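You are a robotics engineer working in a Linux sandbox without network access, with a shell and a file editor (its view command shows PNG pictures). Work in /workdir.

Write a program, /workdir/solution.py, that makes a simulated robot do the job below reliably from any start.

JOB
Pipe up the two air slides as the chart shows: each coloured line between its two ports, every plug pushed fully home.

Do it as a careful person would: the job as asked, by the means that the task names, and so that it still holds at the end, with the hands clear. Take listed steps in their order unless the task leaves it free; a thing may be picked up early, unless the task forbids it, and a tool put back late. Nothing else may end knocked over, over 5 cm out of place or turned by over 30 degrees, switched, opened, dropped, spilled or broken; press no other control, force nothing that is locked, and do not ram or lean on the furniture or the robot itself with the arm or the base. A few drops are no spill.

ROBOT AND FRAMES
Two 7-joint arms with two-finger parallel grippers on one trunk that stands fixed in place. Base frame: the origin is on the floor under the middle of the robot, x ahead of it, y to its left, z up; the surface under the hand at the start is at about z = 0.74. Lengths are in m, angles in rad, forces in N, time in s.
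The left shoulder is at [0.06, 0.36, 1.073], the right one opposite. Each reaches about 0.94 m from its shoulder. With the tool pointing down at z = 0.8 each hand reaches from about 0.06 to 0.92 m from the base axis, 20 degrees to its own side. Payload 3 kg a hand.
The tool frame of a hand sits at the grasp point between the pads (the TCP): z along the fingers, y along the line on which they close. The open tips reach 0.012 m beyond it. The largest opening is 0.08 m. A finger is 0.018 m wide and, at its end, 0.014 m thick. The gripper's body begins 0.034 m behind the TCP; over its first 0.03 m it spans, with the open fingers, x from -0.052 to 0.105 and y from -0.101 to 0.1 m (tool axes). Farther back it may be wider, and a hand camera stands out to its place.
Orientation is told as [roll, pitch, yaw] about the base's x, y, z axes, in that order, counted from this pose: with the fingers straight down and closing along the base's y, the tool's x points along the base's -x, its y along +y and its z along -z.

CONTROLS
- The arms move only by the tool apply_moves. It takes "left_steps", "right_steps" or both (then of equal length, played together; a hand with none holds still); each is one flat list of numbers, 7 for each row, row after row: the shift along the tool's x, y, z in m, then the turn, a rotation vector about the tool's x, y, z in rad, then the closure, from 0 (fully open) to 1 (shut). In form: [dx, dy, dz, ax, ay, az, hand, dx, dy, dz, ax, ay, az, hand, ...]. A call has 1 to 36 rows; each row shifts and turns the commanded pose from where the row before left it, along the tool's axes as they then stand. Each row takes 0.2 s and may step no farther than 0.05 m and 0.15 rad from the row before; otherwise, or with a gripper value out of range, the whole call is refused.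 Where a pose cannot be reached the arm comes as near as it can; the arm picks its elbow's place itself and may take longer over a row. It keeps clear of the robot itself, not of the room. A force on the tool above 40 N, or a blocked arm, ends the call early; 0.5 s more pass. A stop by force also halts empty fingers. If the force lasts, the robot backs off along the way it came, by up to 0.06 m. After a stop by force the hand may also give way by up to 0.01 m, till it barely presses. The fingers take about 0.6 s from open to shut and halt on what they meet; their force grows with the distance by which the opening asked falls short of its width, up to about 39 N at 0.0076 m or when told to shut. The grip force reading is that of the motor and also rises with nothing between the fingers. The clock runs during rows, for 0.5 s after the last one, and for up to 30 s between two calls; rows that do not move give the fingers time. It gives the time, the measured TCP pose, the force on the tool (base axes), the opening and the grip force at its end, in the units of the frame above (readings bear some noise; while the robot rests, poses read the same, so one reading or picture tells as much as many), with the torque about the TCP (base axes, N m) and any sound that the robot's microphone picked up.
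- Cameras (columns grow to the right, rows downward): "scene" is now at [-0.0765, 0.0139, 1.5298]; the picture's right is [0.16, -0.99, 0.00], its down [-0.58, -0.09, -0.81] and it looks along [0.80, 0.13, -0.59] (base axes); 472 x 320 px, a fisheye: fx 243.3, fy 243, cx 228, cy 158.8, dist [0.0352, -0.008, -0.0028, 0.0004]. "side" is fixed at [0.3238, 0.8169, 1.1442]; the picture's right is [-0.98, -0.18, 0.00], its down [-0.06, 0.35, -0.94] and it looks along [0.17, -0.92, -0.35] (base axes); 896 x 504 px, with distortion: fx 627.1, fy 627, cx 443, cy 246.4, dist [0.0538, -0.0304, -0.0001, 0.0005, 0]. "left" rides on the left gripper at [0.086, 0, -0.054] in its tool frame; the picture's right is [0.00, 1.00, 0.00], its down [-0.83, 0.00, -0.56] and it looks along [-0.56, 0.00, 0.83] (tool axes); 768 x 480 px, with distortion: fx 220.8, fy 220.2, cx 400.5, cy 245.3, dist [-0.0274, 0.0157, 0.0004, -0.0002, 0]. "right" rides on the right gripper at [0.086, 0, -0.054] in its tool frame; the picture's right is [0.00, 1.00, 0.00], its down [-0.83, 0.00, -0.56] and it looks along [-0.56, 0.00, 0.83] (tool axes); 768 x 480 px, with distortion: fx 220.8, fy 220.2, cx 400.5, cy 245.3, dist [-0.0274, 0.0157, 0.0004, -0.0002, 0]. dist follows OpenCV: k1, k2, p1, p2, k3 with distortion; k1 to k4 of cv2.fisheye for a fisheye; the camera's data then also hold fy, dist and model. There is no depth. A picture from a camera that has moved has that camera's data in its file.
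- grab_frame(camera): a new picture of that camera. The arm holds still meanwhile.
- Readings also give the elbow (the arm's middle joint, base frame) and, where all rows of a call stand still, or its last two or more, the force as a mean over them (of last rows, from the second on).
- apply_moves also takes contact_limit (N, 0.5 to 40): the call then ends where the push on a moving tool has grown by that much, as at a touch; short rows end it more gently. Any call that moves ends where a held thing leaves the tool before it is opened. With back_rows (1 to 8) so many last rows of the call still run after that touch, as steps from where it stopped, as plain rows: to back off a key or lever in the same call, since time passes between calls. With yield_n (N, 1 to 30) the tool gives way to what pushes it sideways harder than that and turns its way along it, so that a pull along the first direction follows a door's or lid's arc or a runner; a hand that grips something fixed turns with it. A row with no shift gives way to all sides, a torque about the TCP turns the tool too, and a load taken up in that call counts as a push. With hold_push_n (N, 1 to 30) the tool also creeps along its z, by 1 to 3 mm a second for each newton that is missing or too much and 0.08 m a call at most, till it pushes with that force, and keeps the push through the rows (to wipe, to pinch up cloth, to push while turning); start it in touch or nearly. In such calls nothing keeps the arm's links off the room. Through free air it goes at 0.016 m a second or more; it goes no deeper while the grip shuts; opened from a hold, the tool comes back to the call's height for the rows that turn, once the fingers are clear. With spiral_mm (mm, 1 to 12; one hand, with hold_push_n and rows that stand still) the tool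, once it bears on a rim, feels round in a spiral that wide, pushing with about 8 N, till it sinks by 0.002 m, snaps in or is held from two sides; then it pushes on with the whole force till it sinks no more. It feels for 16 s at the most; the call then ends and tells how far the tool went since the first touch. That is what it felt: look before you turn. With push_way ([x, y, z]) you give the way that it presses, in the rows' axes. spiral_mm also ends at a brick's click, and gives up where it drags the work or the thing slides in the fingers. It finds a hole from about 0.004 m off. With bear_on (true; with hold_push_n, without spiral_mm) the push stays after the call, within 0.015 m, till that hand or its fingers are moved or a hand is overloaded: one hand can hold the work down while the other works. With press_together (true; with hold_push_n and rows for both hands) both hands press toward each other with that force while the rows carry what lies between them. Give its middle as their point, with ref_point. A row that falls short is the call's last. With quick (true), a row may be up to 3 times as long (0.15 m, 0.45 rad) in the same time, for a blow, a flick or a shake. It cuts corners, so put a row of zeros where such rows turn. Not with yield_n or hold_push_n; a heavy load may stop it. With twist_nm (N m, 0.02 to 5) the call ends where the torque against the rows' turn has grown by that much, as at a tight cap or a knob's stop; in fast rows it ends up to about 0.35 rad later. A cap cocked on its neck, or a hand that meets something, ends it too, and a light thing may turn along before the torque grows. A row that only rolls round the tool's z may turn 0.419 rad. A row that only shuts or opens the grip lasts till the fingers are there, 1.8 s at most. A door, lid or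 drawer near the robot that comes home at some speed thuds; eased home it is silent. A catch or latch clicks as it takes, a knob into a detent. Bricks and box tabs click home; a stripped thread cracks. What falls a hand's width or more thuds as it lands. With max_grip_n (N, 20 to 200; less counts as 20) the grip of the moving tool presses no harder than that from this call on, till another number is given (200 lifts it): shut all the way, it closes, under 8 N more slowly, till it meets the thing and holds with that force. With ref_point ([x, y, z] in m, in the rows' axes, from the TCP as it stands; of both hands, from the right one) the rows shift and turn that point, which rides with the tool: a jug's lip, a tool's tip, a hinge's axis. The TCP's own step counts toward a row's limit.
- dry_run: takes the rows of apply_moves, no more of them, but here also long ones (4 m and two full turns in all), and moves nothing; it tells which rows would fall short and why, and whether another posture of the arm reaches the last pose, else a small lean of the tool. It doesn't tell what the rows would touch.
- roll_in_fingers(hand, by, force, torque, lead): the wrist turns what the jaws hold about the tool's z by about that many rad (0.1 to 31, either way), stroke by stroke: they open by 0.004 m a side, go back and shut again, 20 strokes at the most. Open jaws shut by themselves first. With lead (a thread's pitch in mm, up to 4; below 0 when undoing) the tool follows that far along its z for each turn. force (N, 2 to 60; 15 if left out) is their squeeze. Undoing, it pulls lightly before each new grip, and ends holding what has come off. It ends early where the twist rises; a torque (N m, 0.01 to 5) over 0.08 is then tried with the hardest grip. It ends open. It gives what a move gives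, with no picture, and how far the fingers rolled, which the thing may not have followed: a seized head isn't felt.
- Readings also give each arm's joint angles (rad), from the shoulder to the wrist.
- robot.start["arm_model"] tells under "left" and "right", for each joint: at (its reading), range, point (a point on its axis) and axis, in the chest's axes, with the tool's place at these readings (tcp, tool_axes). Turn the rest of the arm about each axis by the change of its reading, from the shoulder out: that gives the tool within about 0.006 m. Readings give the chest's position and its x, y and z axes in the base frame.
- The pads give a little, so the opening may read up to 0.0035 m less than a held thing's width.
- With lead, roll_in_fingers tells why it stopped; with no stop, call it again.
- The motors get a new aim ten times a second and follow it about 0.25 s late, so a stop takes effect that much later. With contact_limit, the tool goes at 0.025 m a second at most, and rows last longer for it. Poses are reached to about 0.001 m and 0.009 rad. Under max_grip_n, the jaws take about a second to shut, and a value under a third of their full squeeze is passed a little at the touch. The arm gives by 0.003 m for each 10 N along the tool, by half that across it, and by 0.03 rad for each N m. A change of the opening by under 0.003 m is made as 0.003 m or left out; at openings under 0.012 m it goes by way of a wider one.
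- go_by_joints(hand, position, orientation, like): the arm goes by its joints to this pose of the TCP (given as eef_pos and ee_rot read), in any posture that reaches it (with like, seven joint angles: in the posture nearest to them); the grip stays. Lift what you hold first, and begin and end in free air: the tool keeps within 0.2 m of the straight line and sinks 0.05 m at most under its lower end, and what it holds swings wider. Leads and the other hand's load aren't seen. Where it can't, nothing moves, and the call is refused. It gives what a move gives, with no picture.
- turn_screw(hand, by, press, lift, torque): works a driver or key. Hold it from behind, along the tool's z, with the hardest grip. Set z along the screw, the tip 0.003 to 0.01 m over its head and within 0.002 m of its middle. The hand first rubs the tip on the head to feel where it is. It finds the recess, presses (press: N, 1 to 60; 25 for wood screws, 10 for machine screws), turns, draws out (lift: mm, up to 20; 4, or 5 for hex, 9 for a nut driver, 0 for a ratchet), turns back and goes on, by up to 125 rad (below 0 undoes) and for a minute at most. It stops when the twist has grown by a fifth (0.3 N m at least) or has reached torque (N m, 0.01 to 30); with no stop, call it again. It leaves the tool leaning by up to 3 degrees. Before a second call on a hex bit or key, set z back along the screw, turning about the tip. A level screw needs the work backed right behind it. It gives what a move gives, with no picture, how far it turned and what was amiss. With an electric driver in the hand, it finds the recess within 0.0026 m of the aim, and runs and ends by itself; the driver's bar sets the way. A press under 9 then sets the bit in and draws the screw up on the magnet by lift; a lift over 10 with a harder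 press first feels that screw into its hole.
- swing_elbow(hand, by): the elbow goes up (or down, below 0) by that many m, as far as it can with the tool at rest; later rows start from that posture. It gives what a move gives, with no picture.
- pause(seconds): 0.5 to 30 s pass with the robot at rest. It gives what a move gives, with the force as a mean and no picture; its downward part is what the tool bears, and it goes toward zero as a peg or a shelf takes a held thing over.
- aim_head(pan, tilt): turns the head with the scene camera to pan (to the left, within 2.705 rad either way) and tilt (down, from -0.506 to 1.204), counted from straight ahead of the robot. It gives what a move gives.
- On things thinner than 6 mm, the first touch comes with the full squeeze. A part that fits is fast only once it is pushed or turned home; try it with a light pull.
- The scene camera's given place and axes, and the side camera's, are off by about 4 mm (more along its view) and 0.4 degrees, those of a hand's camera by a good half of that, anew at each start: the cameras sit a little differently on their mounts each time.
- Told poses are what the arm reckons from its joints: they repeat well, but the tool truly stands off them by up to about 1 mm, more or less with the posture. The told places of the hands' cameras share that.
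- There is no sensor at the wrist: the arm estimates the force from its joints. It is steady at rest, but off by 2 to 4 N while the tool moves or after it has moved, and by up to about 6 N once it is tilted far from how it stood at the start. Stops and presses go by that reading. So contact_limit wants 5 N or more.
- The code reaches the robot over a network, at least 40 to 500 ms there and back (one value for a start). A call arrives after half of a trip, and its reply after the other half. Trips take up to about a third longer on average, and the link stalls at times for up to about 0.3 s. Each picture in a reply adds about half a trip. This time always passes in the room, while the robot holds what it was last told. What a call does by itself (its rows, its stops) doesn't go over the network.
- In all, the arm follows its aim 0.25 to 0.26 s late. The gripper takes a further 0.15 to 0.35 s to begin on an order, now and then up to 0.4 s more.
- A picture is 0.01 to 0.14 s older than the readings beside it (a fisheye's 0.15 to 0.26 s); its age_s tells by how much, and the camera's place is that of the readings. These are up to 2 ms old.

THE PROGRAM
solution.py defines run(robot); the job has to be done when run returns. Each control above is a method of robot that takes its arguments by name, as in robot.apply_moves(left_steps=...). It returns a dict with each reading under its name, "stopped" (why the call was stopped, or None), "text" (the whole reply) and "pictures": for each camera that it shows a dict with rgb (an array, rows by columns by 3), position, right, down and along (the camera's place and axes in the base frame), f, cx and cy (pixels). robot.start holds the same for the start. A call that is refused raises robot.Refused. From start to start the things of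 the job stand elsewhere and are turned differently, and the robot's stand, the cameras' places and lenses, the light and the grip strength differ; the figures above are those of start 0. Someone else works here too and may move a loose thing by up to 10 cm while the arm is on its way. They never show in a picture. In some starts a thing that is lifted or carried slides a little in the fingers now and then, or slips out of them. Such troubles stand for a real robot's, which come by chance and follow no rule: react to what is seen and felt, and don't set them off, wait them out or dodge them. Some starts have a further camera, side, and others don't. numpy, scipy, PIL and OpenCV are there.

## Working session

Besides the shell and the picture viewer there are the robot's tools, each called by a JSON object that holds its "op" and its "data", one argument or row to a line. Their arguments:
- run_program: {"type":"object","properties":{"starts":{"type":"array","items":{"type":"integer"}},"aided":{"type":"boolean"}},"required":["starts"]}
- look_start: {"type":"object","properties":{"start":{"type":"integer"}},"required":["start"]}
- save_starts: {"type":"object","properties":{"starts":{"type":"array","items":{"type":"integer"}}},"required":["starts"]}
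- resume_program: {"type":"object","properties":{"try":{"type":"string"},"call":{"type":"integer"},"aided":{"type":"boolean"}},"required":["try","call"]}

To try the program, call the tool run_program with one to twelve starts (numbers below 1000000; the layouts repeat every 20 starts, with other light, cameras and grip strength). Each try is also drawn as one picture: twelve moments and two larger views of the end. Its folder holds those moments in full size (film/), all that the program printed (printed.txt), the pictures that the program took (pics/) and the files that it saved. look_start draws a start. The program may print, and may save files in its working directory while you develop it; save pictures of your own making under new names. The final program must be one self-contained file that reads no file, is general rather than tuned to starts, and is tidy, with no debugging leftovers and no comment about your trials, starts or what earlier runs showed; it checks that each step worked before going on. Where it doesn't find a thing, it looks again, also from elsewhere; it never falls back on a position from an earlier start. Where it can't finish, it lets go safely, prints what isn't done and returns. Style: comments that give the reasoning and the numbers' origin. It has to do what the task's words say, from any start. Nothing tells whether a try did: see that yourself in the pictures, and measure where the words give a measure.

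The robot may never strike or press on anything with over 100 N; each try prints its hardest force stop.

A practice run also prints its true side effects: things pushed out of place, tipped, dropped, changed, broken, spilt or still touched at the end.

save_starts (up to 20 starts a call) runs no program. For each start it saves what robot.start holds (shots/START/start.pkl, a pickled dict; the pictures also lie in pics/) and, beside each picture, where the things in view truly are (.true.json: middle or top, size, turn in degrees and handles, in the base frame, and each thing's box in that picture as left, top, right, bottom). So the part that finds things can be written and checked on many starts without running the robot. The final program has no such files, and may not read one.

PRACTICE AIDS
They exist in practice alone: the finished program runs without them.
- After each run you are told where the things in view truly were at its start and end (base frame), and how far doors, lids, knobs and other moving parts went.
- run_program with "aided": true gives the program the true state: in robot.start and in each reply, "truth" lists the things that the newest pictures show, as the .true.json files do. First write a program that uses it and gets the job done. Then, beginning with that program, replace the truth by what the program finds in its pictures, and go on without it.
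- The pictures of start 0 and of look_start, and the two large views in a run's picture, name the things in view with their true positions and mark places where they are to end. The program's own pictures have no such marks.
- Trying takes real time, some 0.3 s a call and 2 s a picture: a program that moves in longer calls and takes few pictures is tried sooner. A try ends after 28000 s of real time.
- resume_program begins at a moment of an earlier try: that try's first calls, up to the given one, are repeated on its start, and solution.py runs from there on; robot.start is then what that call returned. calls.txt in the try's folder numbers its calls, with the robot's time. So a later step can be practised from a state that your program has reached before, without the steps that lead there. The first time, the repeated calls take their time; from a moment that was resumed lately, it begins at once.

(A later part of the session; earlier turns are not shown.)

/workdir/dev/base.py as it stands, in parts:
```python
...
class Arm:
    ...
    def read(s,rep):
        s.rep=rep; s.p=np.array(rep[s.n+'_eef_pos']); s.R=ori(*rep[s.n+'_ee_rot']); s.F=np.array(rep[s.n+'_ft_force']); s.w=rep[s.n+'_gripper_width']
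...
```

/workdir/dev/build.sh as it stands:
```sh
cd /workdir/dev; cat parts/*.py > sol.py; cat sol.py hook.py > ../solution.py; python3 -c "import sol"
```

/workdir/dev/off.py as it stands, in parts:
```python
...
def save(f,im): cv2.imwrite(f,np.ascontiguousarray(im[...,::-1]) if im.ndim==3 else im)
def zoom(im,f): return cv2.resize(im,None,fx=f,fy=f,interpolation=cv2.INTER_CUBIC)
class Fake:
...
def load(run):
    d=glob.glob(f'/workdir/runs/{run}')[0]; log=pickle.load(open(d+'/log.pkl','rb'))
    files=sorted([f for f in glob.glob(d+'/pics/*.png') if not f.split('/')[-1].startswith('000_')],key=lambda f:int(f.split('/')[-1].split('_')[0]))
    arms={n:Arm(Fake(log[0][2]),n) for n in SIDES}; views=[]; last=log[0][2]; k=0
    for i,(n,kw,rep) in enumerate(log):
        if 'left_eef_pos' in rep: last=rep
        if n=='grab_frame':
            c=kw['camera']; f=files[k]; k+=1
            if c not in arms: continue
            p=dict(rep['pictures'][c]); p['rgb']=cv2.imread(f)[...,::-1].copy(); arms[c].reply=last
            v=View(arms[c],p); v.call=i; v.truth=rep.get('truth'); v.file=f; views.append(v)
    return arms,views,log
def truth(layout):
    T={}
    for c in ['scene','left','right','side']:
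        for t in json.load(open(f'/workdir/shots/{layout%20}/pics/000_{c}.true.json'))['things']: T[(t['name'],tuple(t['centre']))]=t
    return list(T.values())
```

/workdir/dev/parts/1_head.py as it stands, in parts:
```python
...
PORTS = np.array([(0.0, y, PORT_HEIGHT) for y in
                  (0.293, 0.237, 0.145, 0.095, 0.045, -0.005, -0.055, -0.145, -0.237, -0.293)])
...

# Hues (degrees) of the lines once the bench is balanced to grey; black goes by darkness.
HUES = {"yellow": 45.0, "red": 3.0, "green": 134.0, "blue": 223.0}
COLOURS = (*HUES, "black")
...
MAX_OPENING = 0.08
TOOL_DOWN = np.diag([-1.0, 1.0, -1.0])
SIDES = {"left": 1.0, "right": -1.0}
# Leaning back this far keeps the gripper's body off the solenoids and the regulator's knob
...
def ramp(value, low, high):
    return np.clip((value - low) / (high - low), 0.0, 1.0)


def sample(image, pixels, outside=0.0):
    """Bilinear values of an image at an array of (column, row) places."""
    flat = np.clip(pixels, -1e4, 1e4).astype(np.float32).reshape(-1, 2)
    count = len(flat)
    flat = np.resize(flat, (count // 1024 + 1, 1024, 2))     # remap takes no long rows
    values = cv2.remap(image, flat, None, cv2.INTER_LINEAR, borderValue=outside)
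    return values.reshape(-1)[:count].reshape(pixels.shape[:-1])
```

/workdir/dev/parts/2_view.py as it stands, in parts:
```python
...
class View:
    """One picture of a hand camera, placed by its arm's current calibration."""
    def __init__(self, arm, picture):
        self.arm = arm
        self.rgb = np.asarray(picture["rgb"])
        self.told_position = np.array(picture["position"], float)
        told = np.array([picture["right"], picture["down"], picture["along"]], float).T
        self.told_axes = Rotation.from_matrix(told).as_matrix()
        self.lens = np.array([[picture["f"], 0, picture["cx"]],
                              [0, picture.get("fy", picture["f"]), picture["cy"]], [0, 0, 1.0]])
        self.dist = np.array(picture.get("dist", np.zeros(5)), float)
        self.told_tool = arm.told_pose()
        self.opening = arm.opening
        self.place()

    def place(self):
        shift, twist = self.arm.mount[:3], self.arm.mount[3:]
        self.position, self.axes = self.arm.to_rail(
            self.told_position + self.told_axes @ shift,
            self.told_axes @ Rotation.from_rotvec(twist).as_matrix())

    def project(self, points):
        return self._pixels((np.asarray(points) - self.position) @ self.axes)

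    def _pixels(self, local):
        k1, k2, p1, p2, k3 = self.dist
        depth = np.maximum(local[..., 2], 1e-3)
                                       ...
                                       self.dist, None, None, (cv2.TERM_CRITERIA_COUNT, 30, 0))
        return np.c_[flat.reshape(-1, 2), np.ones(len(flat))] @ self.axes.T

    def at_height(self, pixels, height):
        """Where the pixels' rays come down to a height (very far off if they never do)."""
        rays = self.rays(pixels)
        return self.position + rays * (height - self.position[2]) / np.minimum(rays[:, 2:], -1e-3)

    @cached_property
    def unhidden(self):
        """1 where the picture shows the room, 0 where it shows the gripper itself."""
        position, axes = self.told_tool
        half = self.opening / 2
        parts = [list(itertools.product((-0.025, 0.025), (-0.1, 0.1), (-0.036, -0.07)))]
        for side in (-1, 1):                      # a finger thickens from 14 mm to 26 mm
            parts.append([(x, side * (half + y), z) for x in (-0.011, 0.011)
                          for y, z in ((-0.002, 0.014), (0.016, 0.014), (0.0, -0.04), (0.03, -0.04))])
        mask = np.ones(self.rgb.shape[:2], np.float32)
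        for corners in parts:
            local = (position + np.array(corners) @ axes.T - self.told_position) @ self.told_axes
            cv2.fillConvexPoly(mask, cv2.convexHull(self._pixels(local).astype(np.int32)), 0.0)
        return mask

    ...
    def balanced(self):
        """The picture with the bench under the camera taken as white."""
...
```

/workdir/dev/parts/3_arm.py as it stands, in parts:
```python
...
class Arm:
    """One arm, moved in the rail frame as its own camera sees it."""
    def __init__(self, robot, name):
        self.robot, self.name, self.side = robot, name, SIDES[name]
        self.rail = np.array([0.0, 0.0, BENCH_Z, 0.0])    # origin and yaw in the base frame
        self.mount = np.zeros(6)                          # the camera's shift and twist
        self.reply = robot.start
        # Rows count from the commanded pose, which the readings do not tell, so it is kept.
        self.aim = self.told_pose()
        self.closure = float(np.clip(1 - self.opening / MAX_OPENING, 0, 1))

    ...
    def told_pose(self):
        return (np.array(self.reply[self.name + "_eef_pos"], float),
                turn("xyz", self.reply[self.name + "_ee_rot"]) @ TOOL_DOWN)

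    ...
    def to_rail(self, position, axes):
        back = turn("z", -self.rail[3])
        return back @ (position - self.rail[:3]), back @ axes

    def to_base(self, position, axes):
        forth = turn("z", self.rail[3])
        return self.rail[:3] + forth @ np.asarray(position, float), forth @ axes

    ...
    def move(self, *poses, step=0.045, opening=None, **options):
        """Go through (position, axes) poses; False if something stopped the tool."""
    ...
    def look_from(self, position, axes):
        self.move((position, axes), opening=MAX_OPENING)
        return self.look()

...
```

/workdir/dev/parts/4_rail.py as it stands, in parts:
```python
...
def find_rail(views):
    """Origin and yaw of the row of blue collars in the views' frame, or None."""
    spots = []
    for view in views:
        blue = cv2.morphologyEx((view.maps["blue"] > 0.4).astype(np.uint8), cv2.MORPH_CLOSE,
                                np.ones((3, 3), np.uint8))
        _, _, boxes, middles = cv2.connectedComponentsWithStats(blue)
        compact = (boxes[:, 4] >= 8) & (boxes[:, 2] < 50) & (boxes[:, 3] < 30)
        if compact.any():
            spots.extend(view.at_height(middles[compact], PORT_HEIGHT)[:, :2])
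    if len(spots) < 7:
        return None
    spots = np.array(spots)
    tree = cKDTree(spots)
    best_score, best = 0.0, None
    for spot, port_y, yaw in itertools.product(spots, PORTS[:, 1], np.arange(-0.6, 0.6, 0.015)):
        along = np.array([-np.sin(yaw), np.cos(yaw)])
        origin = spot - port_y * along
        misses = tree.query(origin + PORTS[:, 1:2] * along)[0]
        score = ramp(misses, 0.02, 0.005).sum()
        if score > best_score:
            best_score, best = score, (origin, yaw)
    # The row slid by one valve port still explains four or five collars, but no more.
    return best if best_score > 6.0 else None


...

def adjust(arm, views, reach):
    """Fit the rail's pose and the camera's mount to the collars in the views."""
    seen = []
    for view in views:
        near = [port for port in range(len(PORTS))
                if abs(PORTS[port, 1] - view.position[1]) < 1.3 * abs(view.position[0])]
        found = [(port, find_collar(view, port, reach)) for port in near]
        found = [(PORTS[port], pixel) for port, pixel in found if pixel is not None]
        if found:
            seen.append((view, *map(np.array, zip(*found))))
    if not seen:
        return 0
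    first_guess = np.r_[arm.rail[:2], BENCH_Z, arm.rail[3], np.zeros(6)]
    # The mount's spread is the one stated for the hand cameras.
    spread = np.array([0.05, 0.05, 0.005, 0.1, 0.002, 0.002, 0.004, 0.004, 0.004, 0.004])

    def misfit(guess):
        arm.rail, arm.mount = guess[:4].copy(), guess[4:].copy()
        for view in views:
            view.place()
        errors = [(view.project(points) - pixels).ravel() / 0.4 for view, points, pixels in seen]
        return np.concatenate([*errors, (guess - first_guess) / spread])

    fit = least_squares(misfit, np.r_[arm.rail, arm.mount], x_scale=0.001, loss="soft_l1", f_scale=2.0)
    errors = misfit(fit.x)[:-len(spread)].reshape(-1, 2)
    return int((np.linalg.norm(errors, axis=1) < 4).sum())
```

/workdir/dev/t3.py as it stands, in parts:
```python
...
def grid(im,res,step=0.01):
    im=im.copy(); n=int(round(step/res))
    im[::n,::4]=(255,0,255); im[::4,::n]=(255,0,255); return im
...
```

```bash
cd /workdir/dev; python3 - <<'EOF'
from off import *
d=pickle.load(open(f'../shots/0/start.pkl','rb')); v=View(Arm(Fake(d),'left'),d['pictures']['left'])
Rm=Rotation.from_rotvec([-0.468,-0.468,1.51985]).as_matrix(); pm=np.array([.0858,0,-.0542])
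u=v._pixels((np.array([0,0.045,0.001])-pm)@Rm)+(-0.84,-5.2); v.axes=Rm; r=v.rays(u)[0]; pm=np.array([.086,0,-.054]); print(pm-r*pm[0]/r[0])
s=open('parts/1_head.py').read()
s=s.replace('''
# Hues (degrees)''','''# A plug is a hexagonal body with a stem in front and a brass ferrule behind.  Its pose is
# that of the body's middle, with x toward the stem.
BODY_HALF, BODY_RADIUS, AXIS_HEIGHT = 0.0135, 0.00924, 0.008     # 16 mm across the flats
STEM_END, FERRULE_END = 0.0255, -0.0215
FERRULE_RADII = (0.0046, 0.0058)

# Hues (degrees)''')
s=s.replace('''SIDES = {''','''CAMERA_POSITION = np.array([0.086, 0.0, -0.054])                  # in the tool frame
CAMERA_AXES = np.array([(0, 1, 0), (-0.8268, 0, -0.5625), (-0.5625, 0, 0.8268)]).T
PAD_MIDDLE = (0.0056, 0.0041)    # of a dark finger pad: outward of its face, beyond the TCP
SIDES = {''')
s=s.replace('''    return values.reshape(-1)[:count].reshape(pixels.shape[:-1])''','''    return values.reshape(-1, *image.shape[2:])[:count].reshape(pixels.shape[:-1] + image.shape[2:])''')
open('parts/1_head.py','w').write(s)
s=open('parts/2_view.py').read()
s=s.replace('''        self.told_tool = arm.told_pose()
''','''        tool = self.told_axes @ CAMERA_AXES.T
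        self.told_tool = self.told_position - tool @ CAMERA_POSITION, tool
        self.bias = arm.told_pose()[0] - self.told_tool[0]
''')
s=s.replace('''            self.told_position + self.told_axes @ shift,
            self.told_axes @ Rotation.from_rotvec(twist).as_matrix())
''','''            self.told_position + self.arm.bias + self.told_axes @ shift,
            self.told_axes @ Rotation.from_rotvec(twist).as_matrix())
        self.tool = self.arm.to_rail(self.told_tool[0] + self.arm.bias, self.told_tool[1])
''')
s=s.replace('''        position, axes = self.told_tool
''','''        position, axes = self.tool
''')
s=s.replace('''(-0.025, 0.025), (-0.1, 0.1), (-0.036, -0.07))''','''(-0.025, 0.025), (-0.12, 0.12), (-0.031, -0.08))''')
s=s.replace('''            local = (position + np.array(corners) @ axes.T - self.told_position) @ self.told_axes
            cv2.fillConvexPoly(mask, cv2.convexHull(self._pixels(local).astype(np.int32)), 0.0)''','''            pixels = self.project(position + np.array(corners) @ axes.T)
            cv2.fillConvexPoly(mask, cv2.convexHull(pixels.astype(np.int32)), 0.0)''')
s=s.replace('''        return self._pixels((np.asarray(points) - self.position) @ self.axes)

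    def _pixels(self, local):
''','''        local = (np.asarray(points) - self.position) @ self.axes
''')
open('parts/2_view.py','w').write(s)
s=open('parts/3_arm.py').read()
s=s.replace('''        self.reply = robot.start
''','''        self.bias = np.zeros(3)                           # told tool less told camera places
        self.reply = robot.start
''')
s=s.replace('''        self.move((position, axes), opening=MAX_OPENING)
''','''        # Still rows let the arm settle, since a picture is older than the pose told with it.
        self.move(*[(position, axes)] * 2, opening=MAX_OPENING)
''')
open('parts/3_arm.py','w').write(s)
s=open('parts/4_rail.py').read()
s=s.replace('''def adjust(arm, views, reach):
    """Fit the rail's pose and the camera's mount to the collars in the views."""
''','''def find_pads(views):
    """The open pads' middles as (point in the tool frame, pixel), from like views."""
    # The pads stay put in the pictures while dark things behind them do not.
    value = np.sort([view.balanced.max(axis=2) for view in views], axis=0)[-2]
    view, pads = views[0], []
    for side in (-1, 1):
        point = np.array([0.0, side * (view.opening / 2 + PAD_MIDDLE[0]), PAD_MIDDLE[1]])
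        column, row = view.project(view.tool[0] + view.tool[1] @ point).astype(int)
        window = value[row - 45:row + 45, column - 45:column + 45]
        dark, light = np.median(window[38:52, 38:52]), np.quantile(window, 0.65)
        blob = cv2.morphologyEx((window < dark + 0.35 * (light - dark)).astype(np.uint8),
                                cv2.MORPH_OPEN, cv2.getStructuringElement(cv2.MORPH_ELLIPSE, (11, 11)))
        _, labels, boxes, middles = cv2.connectedComponentsWithStats(blob)
        label = labels[45, 45]
        width, height = boxes[label, 2:4] / view.lens[0, 0]
        if abs(width - 0.197) < 0.03 and abs(height - 0.248) < 0.03:     # a pad's size as angles
            pads.append((point, middles[label] + (column - 45, row - 45)))
    return pads


def adjust(arm, views, reach, pads=()):
    """Fit the rail's pose and the camera's mount; gives the number of collars that agree.

    The pads tie the camera to the tool, the collars tie it to the rail.
    """
    arm.bias = np.median([view.bias for view in views], axis=0)
''')
s=s.replace('''    for view in views:
        near =''','''    for view in views:
        view.place()
        near =''')
s=s.replace('''        return np.concatenate([*errors''','''        position, axes = views[0].tool
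        errors += [(views[0].project(position + axes @ point) - pixel) / 0.3 for point, pixel in pads]
        return np.concatenate([*errors''')
s=s.replace("misfit(fit.x)[:-len(spread)]","misfit(fit.x)[:-len(spread) - 2 * len(pads)]")
s=s.replace("/ 0.4 for view","/ 0.5 for view")
open('parts/4_rail.py','w').write(s)
EOF
cat > parts/5_chart.py <<'EOF'
# ======================================================================================
# The chart
# ======================================================================================
def read_chart(view):
    """The colour that the chart gives to each port from left to right, or None.

    The chart draws the ports as an evenly spaced row of dots in the order in which they
    stand, and each line as a U that hangs from two dots.
    """
    # Redraw the picture as a pinhole camera would see it, upright and aimed behind the rail.
    ahead = np.array([0.24, 0.0, 0.12]) - view.position
    ahead /= np.linalg.norm(ahead)
    right = np.cross(ahead, (0, 0, 1.0))
    right /= np.linalg.norm(right)
    rows, columns = np.mgrid[-200:200, -400:400] / 440.0
    rays = ahead + columns[..., None] * right + rows[..., None] * np.cross(ahead, right)
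    over_blocks = view.position[2] - view.position[0] * rays[..., 2] / rays[..., 0] > 0.09
    pixels = view.project(view.position + rays)
    maps = {colour: sample(view.maps[colour], pixels) * over_blocks for colour in COLOURS}

    dots, legs = [], []
    for colour in HUES:
        _, labels, boxes, _ = cv2.connectedComponentsWithStats((maps[colour] > 0.4).astype(np.uint8))
        for label in 1 + np.argsort(-boxes[1:, 4])[:5]:
            left, top, width, height, area = boxes[label]
            shape = labels[top:top + height, left:left + width] == label
            if area < 150 or shape[:height // 2, width // 2].any():
                continue                          # not a U that is open at the top
            for start, stop in ((0, width // 2), (width // 2, width)):
                points = np.argwhere(shape[:, start:stop])[:, ::-1] + (left + start, top)
                depth = points[:, 1] - points[:, 1].min()
                if depth.max() >= 36:
                    dots.append(points[depth < 16].mean(axis=0))
                    legs.append(points[(depth > 26) & (depth < 36)].mean(axis=0) - dots[-1])
            break
    if len(dots) != 2 * len(HUES):
        return None
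    order = np.argsort([dot[0] for dot in dots])
    dots, legs = np.array(dots)[order], np.array(legs)[order]

    # Black is also the colour of the print, so its two places are found as the gaps that
    # make the row even (up to perspective) and that have a dark leg hanging from them.
    readings = []
    for taken in itertools.combinations(range(len(PORTS)), len(dots)):
        slots = np.array(taken, float)
        a, b, c = np.linalg.lstsq(np.c_[slots, np.ones_like(slots), -slots * dots[:, 0]],
                                  dots[:, 0], rcond=None)[0]
        every = np.arange(len(PORTS))
        across = (a * every + b) / (c * every + 1)
        if np.abs(across[list(taken)] - dots[:, 0]).max() > 0.12 * np.median(np.diff(across)):
            continue
        row = np.c_[across, np.polyval(np.polyfit(*dots.T, 1), across)]
        slope, level = np.polyfit(dots[:, 0], legs, 1)
        down = across[:, None] * slope + level
        probes = row[:, None] + np.linspace(0, 1, 6)[:, None] * down[:, None]
        votes = np.array([sample(cv2.dilate(maps[colour], np.ones((3, 5))), probes).min(axis=1)
                          for colour in COLOURS])
        colours = [COLOURS[index] for index in votes.argmax(axis=0)]
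        if votes.max(axis=0).min() > 0.4 and all(colours.count(colour) == 2 for colour in COLOURS):
            readings.append(colours)
    return readings[0] if len(readings) == 1 else None


EOF
cat > parts/6_plugs.py <<'EOF'
# ======================================================================================
# Plugs and tubes
# ======================================================================================
class Prism:
    """A prism or cut pyramid along x, whose outline can be scored against a picture."""

    def __init__(self, sides, ends, radii):
        angles = np.arange(sides) * 2 * np.pi / sides
        self.corners = np.array([(x, radius * np.cos(angle), radius * np.sin(angle))
                                 for x, radius in zip(ends, radii) for angle in angles])
        k = np.arange(sides)
        after, before = (k + 1) % sides, (k - 1) % sides
        walls = np.cross(self.corners[after] - self.corners[k], self.corners[k + sides] - self.corners[k])
        self.normals = np.vstack([walls, (-1, 0, 0), (1, 0, 0)])
        self.offsets = np.sum(self.normals * self.corners[[*k, 0, sides]], axis=1)
        self.edges = np.r_[np.c_[k, k + sides], np.c_[k, after], np.c_[k + sides, after + sides]]
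        self.edge_faces = np.r_[np.c_[k, before], np.c_[k, 0 * k + sides], np.c_[k, 0 * k + sides + 1]]

    def score(self, view, likeness, positions, axes, reach, sharp):
        """For each pose, by how much the likeness drops across the outline (at best 1).

        With sharp, plain contrast counts too: unlike the likeness, it peaks right on an edge.
        """
        eyes = np.einsum("nij,ni->nj", axes, view.position - positions)
        facing = (eyes @ self.normals.T > self.offsets)[:, self.edge_faces]
        outline = facing[..., 0] != facing[..., 1]
        poses, edges = np.nonzero(facing.any(axis=2) if sharp else outline)
        corners = view.project(positions[:, None] + self.corners @ axes.transpose(0, 2, 1))
        start, end = corners[poses, self.edges[edges, 0]], corners[poses, self.edges[edges, 1]]
        length = np.linalg.norm(end - start, axis=1) + 1e-9
        out = (end - start)[:, ::-1] * (1, -1) / length[:, None]
        out *= reach * np.sign(np.sum(out * (start - corners.mean(axis=1)[poses]), axis=1))[:, None]
        spots = start + np.array([0.2, 0.5, 0.8])[:, None, None] * (end - start)
        probes = np.array([spots - out, spots + out])
        inner, outer = sample(likeness, probes)
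        drop = (inner - outer) * outline[poses, edges]
        if sharp:
            inner, outer = sample(view.tones, probes)
            drop = 0.3 * drop + np.tanh(np.linalg.norm(inner - outer, axis=-1) / 0.25)
        return (np.bincount(poses, drop.mean(axis=0) * length, len(positions))
                / (np.bincount(poses, outline[poses, edges] * length, len(positions)) + 1e-9))


BODY = Prism(6, (-BODY_HALF, BODY_HALF), (BODY_RADIUS, BODY_RADIUS))
FERRULE = Prism(10, (FERRULE_END, -BODY_HALF), FERRULE_RADII)


class Plug:
    def __init__(self, colour, position, axes, quality=0.0):
        self.colour, self.position, self.axes, self.quality = colour, position, axes, quality
        self.yaw = float(np.arctan2(axes[1, 0], axes[0, 0]))
        self.tube = self.along(FERRULE_END)[None, :2]     # seen from above, from the ferrule on

    def along(self, distance):
        return self.position + np.multiply.outer(distance, self.axes[:, 0])


def plug_score(views, colour, positions, axes, reach, sharp=False):
    """How well each pose explains the views; reach is the probes' distance from an edge."""
    total = 0.0
    for view in views:
        depth = (positions[0] - view.position) @ view.axes[:, 2]
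        pixels = max(1.0, reach * view.lens[0, 0] / depth)
        total += BODY.score(view, view.maps[colour], positions, axes, pixels, sharp)
        total += 0.5 * FERRULE.score(view, view.maps["yellow"], positions, axes, pixels, sharp)
    return total / len(views)


def fit_plug(views, guess, spread):
    """Refine a plug's pose by a shrinking random search.

    spread is how far the guess may be off: along, then about the plug's x, y and z.
    """
    random = np.random.default_rng(0)

    def poses(changes):
        changes = changes * spread
        return (guess.position + changes[:, :3] @ guess.axes.T,
                guess.axes @ Rotation.from_euler("xyz", changes[:, 3:]).as_matrix())

    middle, scatter = np.zeros(6), np.eye(6)
    for stage, reach in enumerate((0.003, 0.0025, 0.002, 0.0015, 0.001, 0.001) + (0.0005,) * 7):
        changes = random.multivariate_normal(middle, scatter, 300 if stage < 2 else 120)
        scores = plug_score(views, guess.colour, *poses(changes), reach, sharp=stage > 4)
        best = changes[np.argsort(0.003 * np.sum(changes ** 2, axis=1) - scores)[:18]]
        scatter = 0.25 * scatter + 0.75 * (best - middle).T @ (best - middle) / len(best)
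        middle = best.mean(axis=0)
    positions, axes = poses(middle[None])
    quality = plug_score(views, guess.colour, positions, axes, 0.002)[0]
    return Plug(guess.colour, positions[0], axes[0], quality)


class Scene:
    """What a few overlapping views show of the lines in front of the rail."""

    CELL = 0.002
    TUBE_STEP = 0.008

    def __init__(self, views):
        self.views = views
        eyes = np.array([view.position for view in views])
        self.corner = np.array([eyes[:, 0].min() - 0.16, eyes[:, 1].min() - 0.2])
        self.grid = np.stack(np.meshgrid(np.arange(self.corner[0], -0.003, self.CELL),
                                         np.arange(self.corner[1], eyes[:, 1].max() + 0.2, self.CELL),
                                         indexing="ij"), -1)
        # A point in space belongs to a line if every view that shows it has that colour there.
        levels = np.arange(-0.006, 0.06, 0.004)
        slices = [self._slice(level) for level in levels]
        self.shown = np.sum(slices[3][0], axis=0) >= 2
        self.solid, self.height = {}, {}
        for colour in COLOURS:
            stack = np.array([np.where(shown, maps[colour], 1).min(axis=0) * (shown.sum(axis=0) >= 2)
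                              for shown, maps in slices])
            weights = ramp(stack, 0.4, 1.0) + 1e-9
            self.solid[colour] = stack.max(axis=0)
            self.height[colour] = np.tensordot(levels, weights, 1) / weights.sum(axis=0)

    def _slice(self, level):
        """Per view, which cells at that height it shows, and their likeness to each colour."""
        points = np.dstack([self.grid, np.full(self.grid.shape[:2], level)])
        shown, maps = [], {colour: [] for colour in COLOURS}
        for view in self.views:
            pixels = view.project(points)
            offset = points - view.position
            shown.append((sample(view.unhidden, pixels) > 0.9) & (np.abs(offset[..., 1]) < 0.3))
            for colour in COLOURS:
                maps[colour].append(sample(view.maps[colour], pixels) * shown[-1])
            # Black cannot be told from the blocks' dark feet, only from the bench.
            maps["black"][-1] *= view.position[0] - offset[..., 0] * view.position[2] / offset[..., 2] < 0
        return np.array(shown), {colour: np.array(stack) for colour, stack in maps.items()}

    def at(self, image, places):
        """Values of a top view at (x, y) places."""
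        return sample(image.astype(np.float32), ((places - self.corner) / self.CELL)[..., ::-1])

    def loose_plugs(self, colour, count, seated):
        """Up to count plugs of that colour, other than those seated at the given places."""
        disc = cv2.getStructuringElement(cv2.MORPH_ELLIPSE, (9, 9)).astype(np.float32)
        levels = (AXIS_HEIGHT, 0.022, 0.036)      # a plug may hang on other lines
        fills = []
        for level in levels:
            shown, maps = self._slice(level)
            mean = maps[colour].sum(axis=0) / np.maximum(shown.sum(axis=0), 2)
            fills.append(cv2.filter2D(mean, -1, disc / disc.sum()))
        fills = np.array(fills)
        fill = fills.max(axis=0)
        # A tube fills a third of a disc as wide as a plug.
        peaks = np.argwhere((fill == ndimage.maximum_filter(fill, 9)) & (fill > 0.42))
        plugs, tried = [], []
        for row, column in sorted(peaks, key=lambda peak: -fill[tuple(peak)]):
            level = levels[np.argmax(fills[:, row, column] > fill[row, column] - 0.05)]
            spot = np.array([*self.grid[row, column], level])
            if len(tried) >= count + 3 or any(np.linalg.norm(spot - other) < 0.017 for other in tried + seated):
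                continue
            tried.append(spot)
            plug = self._fit_at(colour, spot)
            others = seated + [other.position for other in plugs]
            if plug.quality > 0.5 and all(np.linalg.norm(plug.position - other) > 0.015 for other in others):
                plugs.append(plug)
            if sum(plug.quality > 0.9 for plug in plugs) >= count:
                break
        plugs = sorted(plugs, key=lambda plug: -plug.quality)[:count]
        for plug in plugs:
            plug.tube = self.follow_tube(plug)
        return plugs

    def _fit_at(self, colour, spot):
        yaws, shifts = np.meshgrid(np.arange(0, 2 * np.pi, np.pi / 12), (-0.008, -0.004, 0, 0.004, 0.008))
        axes = Rotation.from_euler("z", yaws.reshape(-1, 1)).as_matrix()
        positions = spot + shifts.reshape(-1, 1) * axes[:, :, 0]
        scores = plug_score(self.views, colour, positions, axes, 0.003)
        # The tube leaves at the back; the stem in front is bare metal.
        for distance, weight in ((FERRULE_END - 0.005, 0.15), (STEM_END + 0.003, -0.15)):
            scores += weight * self.at(self.solid[colour], (positions + distance * axes[:, :, 0])[:, :2])
        best = np.argmax(scores)
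        lying = spot[2] == AXIS_HEIGHT
        spread = (0.003, 0.002, 0.002, 0.15, 0.1, 0.15) if lying else (0.004, 0.003, 0.008, 0.3, 0.4, 0.2)
        return fit_plug(self.views, Plug(colour, positions[best], axes[best]), np.array(spread))

    def follow_tube(self, plug):
        """The tube's course seen from above, for a good half of its length (a beam search)."""
        ridge = cv2.GaussianBlur(self.solid[plug.colour].astype(np.float32), (0, 0), 0.8)
        bends = np.linspace(-0.45, 0.45, 11)
        paths = plug.along(FERRULE_END)[None, None, :2]
        headings, costs = np.array([plug.yaw + np.pi]), np.zeros(1)
        for _ in range(int(0.23 / self.TUBE_STEP)):
            turned = headings[:, None] + bends
            places = paths[:, -1:] + self.TUBE_STEP * np.stack([np.cos(turned), np.sin(turned)], -1)
            totals = costs[:, None] + 1.5 * bends ** 2 - self.at(ridge, places)
            keep = np.unravel_index(np.argsort(totals, axis=None)[:200], totals.shape)
            paths = np.concatenate([paths[keep[0]], places[keep][:, None]], axis=1)
            headings, costs = turned[keep], totals[keep]
        backed = np.flatnonzero(self.at(ridge, paths[0]) > 0.3)
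        return paths[0][:backed.max(initial=0) + 1]


EOF
python3 - <<'EOF'
s=open('/workdir/dev/parts/2_view.py').read()
s=s.replace('''    @cached_property
    def maps(self):''','''    @cached_property
    def tones(self):
        """The balanced picture with its shadows opened up, for finding edges."""
        return np.sqrt(self.balanced)

    @cached_property
    def maps(self):''')
open('/workdir/dev/parts/2_view.py','w').write(s)
EOF
sh build.sh; cat >> off.py <<'EOF'
RGB={'yellow':(230,190,0),'red':(230,0,0),'green':(0,170,0),'blue':(0,60,255),'black':(0,0,0)}
def draw_scene(sc,plugs,f=3,thr=0.55):
    im=np.full(sc.grid.shape[:2]+(3,),255,np.uint8); im[~sc.shown]=225
    for c in ['black','yellow','red','green','blue']:
        m=sc.solid[c]>thr; im[m]=RGB[c]; lo=m&(sc.height[c]<0.009); im[lo]=(np.array(RGB[c])*0.45+140)
    im=cv2.resize(im,None,fx=f,fy=f,interpolation=cv2.INTER_NEAREST)
    px=lambda p: (((np.array(p)[...,:2]-sc.corner)/sc.CELL+0.5)*f)[...,::-1].astype(np.int32)
    for p in plugs:
        cv2.polylines(im,[px(p.tube)],False,(255,0,255),1); cv2.arrowedLine(im,tuple(px(p.position).tolist()),tuple(px(p.along(0.03)).tolist()),(255,0,255),1)
    return im[::-1,::-1].copy()
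def draw_plug(v,p,f=4,half=40):
    c=v.project(p.position).astype(int); o=c-half
    im=cv2.getRectSubPix((255*np.clip(v.balanced*0.8,0,1)**0.7).astype(np.uint8),(2*half+1,2*half+1),tuple(map(float,c))); im=zoom(im,f)
    for pr in (sol.BODY,sol.FERRULE):
        q=((v.project(p.position+pr.corners@p.axes.T)-o+0.5)*f-0.5).round().astype(int)
        fac=((v.position-p.position)@p.axes@pr.normals.T>pr.offsets)[pr.edge_faces].any(1)
        for a,b in pr.edges[fac]: cv2.line(im,tuple(q[a].tolist()),tuple(q[b].tolist()),(0,255,255),1)
    return im[::-1,::-1]
def tile(ims,n):
    h=max(i.shape[0] for i in ims); w=max(i.shape[1] for i in ims); ims=[np.pad(i,((0,h-i.shape[0]),(0,w-i.shape[1]),(0,0))) for i in ims]
    ims+=[ims[0]*0]*(-len(ims)%n); return np.vstack([np.hstack(ims[i:i+n]) for i in range(0,len(ims),n)])
EOF
cat > t10.py <<'EOF'
from off import *
import time
ims=[]
for st,o in [(3,(0.62,0.0605)),(7,(.569,.11)),(14,(.6215,.012)),(17,(.622,.063))]:
    arms,V,log=load(f'006_start{st}'); T=truth(st)
    for n,vs,cv in [('left',V[2:11],V[11]),('right',V[12:21],V[21])]:
        a=arms[n]; a.rail=np.r_[o,.74,0]
        for v in vs: v.place()
        pads=find_pads(vs[:4]); adjust(a,vs[4:8],0.015,pads); k=adjust(a,vs[:8],0.006,pads); cv.place()
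        print(st,n,len(pads),k,a.rail,a.bias,''.join(c[:3]+' ' for c in read_chart(cv) or []))
        t=time.time(); sc=Scene(vs[:4]); t1=time.time(); P=[p for c in COLOURS for p in sc.loose_plugs(c,2,[])]; print('   t',round(t1-t,1),round(time.time()-t1,1),end=' ')
        for p in P:
            c=a.to_base(p.along(0.002),np.eye(3))[0]; t=min([t for t in T if t['name']==p.colour+' plug'],key=lambda t:np.linalg.norm(c-t['centre']))
            print(p.colour[:3],f'{p.quality:.2f}',((c-t['centre'])*1000).round().astype(int),round(np.degrees(p.yaw)-t['yaw']-90),end='; ')
        print(); ims.append(draw_scene(sc,P,2))
save('a.png',tile(ims,2))
EOF
python3 t10.py
```

```text
[0.     0.0457 0.0038]
3 left 2 19 [0.6207 0.0602 0.7394 0.003 ] [ 0.0006 -0.0005 -0.0004] yel red red yel gre bla blu blu bla gre 
   t 0.5 1.2 yel 1.04 [-1  0 -2] 1; yel 1.03 [-1  0 -2] 1; red 1.35 [-1 -1 -2] 0; red 1.33 [-1  0 -2] 0; gre 1.10 [ 0 -1 -3] -1; gre 1.08 [ 0 -1  0] 3; blu 1.16 [-1 -1 -3] -1; blu 0.90 [-1  0 -1] -2; 
3 right 2 15 [ 0.6199  0.0594  0.7392 -0.0018] [ 0.0004 -0.     -0.0017] yel red red yel gre bla blu blu bla gre 
   t 0.4 1.3 red 0.87 [-1  0 -2] -1; red 0.67 [-1 -1 -2] -6; gre 1.18 [-1 -1 -2] -1; gre 1.01 [-1  0 -2] 1; blu 1.24 [-2  0 -2] 1; blu 1.00 [-1  0 -2] 2; bla 1.04 [-1  0 -1] 0; bla 1.01 [-2  0 -1] 1; 
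7 left 2 21 [0.5693 0.1097 0.7387 0.0004] [-0.0012 -0.0003 -0.0002] 
   t 0.4 1.1 yel 1.07 [-2  0 -1] -2; yel 1.06 [-2  1 -1] 0; red 1.34 [-2  0 -2] 1; red 1.34 [-2  0 -1] 0; gre 1.19 [-2  0 -2] 0; gre 1.16 [-2 -1 -2] 0; blu 0.93 [-2  0 -2] -2; blu 0.55 [-1  2  0] 7; 
7 right 2 22 [ 0.5691  0.1103  0.7392 -0.0006] [-0.0008 -0.0001 -0.0013] yel red red yel gre bla blu blu bla gre 
   t 0.4 1.3 red 0.70 [-1  1 -1] -7; gre 1.15 [-3  0 -1] 0; gre 0.81 [-3  0 -1] 1; blu 1.29 [-2  1 -1] 0; blu 1.28 [-2  1 -1] 0; bla 0.98 [-2  1 -1] 0; bla 0.90 [-1  1 -1] 0; 
14 left 2 20 [0.6196 0.0101 0.7392 0.0011] [-0.0003  0.001  -0.0003] yel red red yel gre bla blu blu bla gre 
   t 0.4 1.3 yel 1.08 [-1  0 -1] 0; yel 0.94 [-2 -1 -1] 0; red 1.34 [-1  0 -1] 0; red 1.32 [-1 -1 -1] 0; gre 1.18 [-2 -1 -1] 0; gre 1.12 [ 0 -1 -1] 6; blu 1.04 [-2 -1 -1] 1; blu 0.87 [-1  0  0] 7; 
14 right 2 15 [ 0.6197  0.01    0.739  -0.0009] [-0.0005  0.0006 -0.0018] yel red red yel gre bla blu blu bla gre 
   t 0.4 0.9 red 1.09 [-2 -1 -1] 1; red 1.00 [-2  1 -2] 3; gre 1.15 [-1  0 -2] -1; gre 1.03 [-1  0 -2] -2; blu 1.14 [-1  0 -2] 0; blu 1.04 [-1 -1 -2] -4; bla 0.99 [-1 -1 -2] -1; bla 0.93 [-1 -1 -1] -3; 
17 left 2 19 [0.6189 0.0593 0.7388 0.0004] [-0.0011  0.0004 -0.0003] yel red red yel gre bla blu blu bla gre 
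   t 0.4 1.4 yel 1.05 [-3  0 -1] -1; yel 1.04 [-2  0 -1] 2; red 1.35 [-3  0 -1] 0; red 1.34 [-2  0 -1] 0; gre 1.10 [-3 -1 -2] -2; gre 1.00 [-2 -1 -2] -5; blu 0.94 [-3 -1 -1] -3; blu 0.71 [-3 -2 -2] -2; bla 0.61 [-2  1 -1] 11; 
17 right 2 18 [0.6196 0.0604 0.7393 0.0004] [-0.0007  0.     -0.0015] yel red red yel gre bla blu blu bla gre 
   t 0.4 1.0 red 0.68 [-2  2 -2] 3; gre 1.11 [-1  0 -2] -1; gre 0.84 [-2  1 -2] 2; blu 1.22 [-2  0 -1] 0; blu 1.21 [-2 -1 -1] 0; bla 1.00 [-2  0 -2] 0; bla 1.00 [-1  0 -1] 0; 
```

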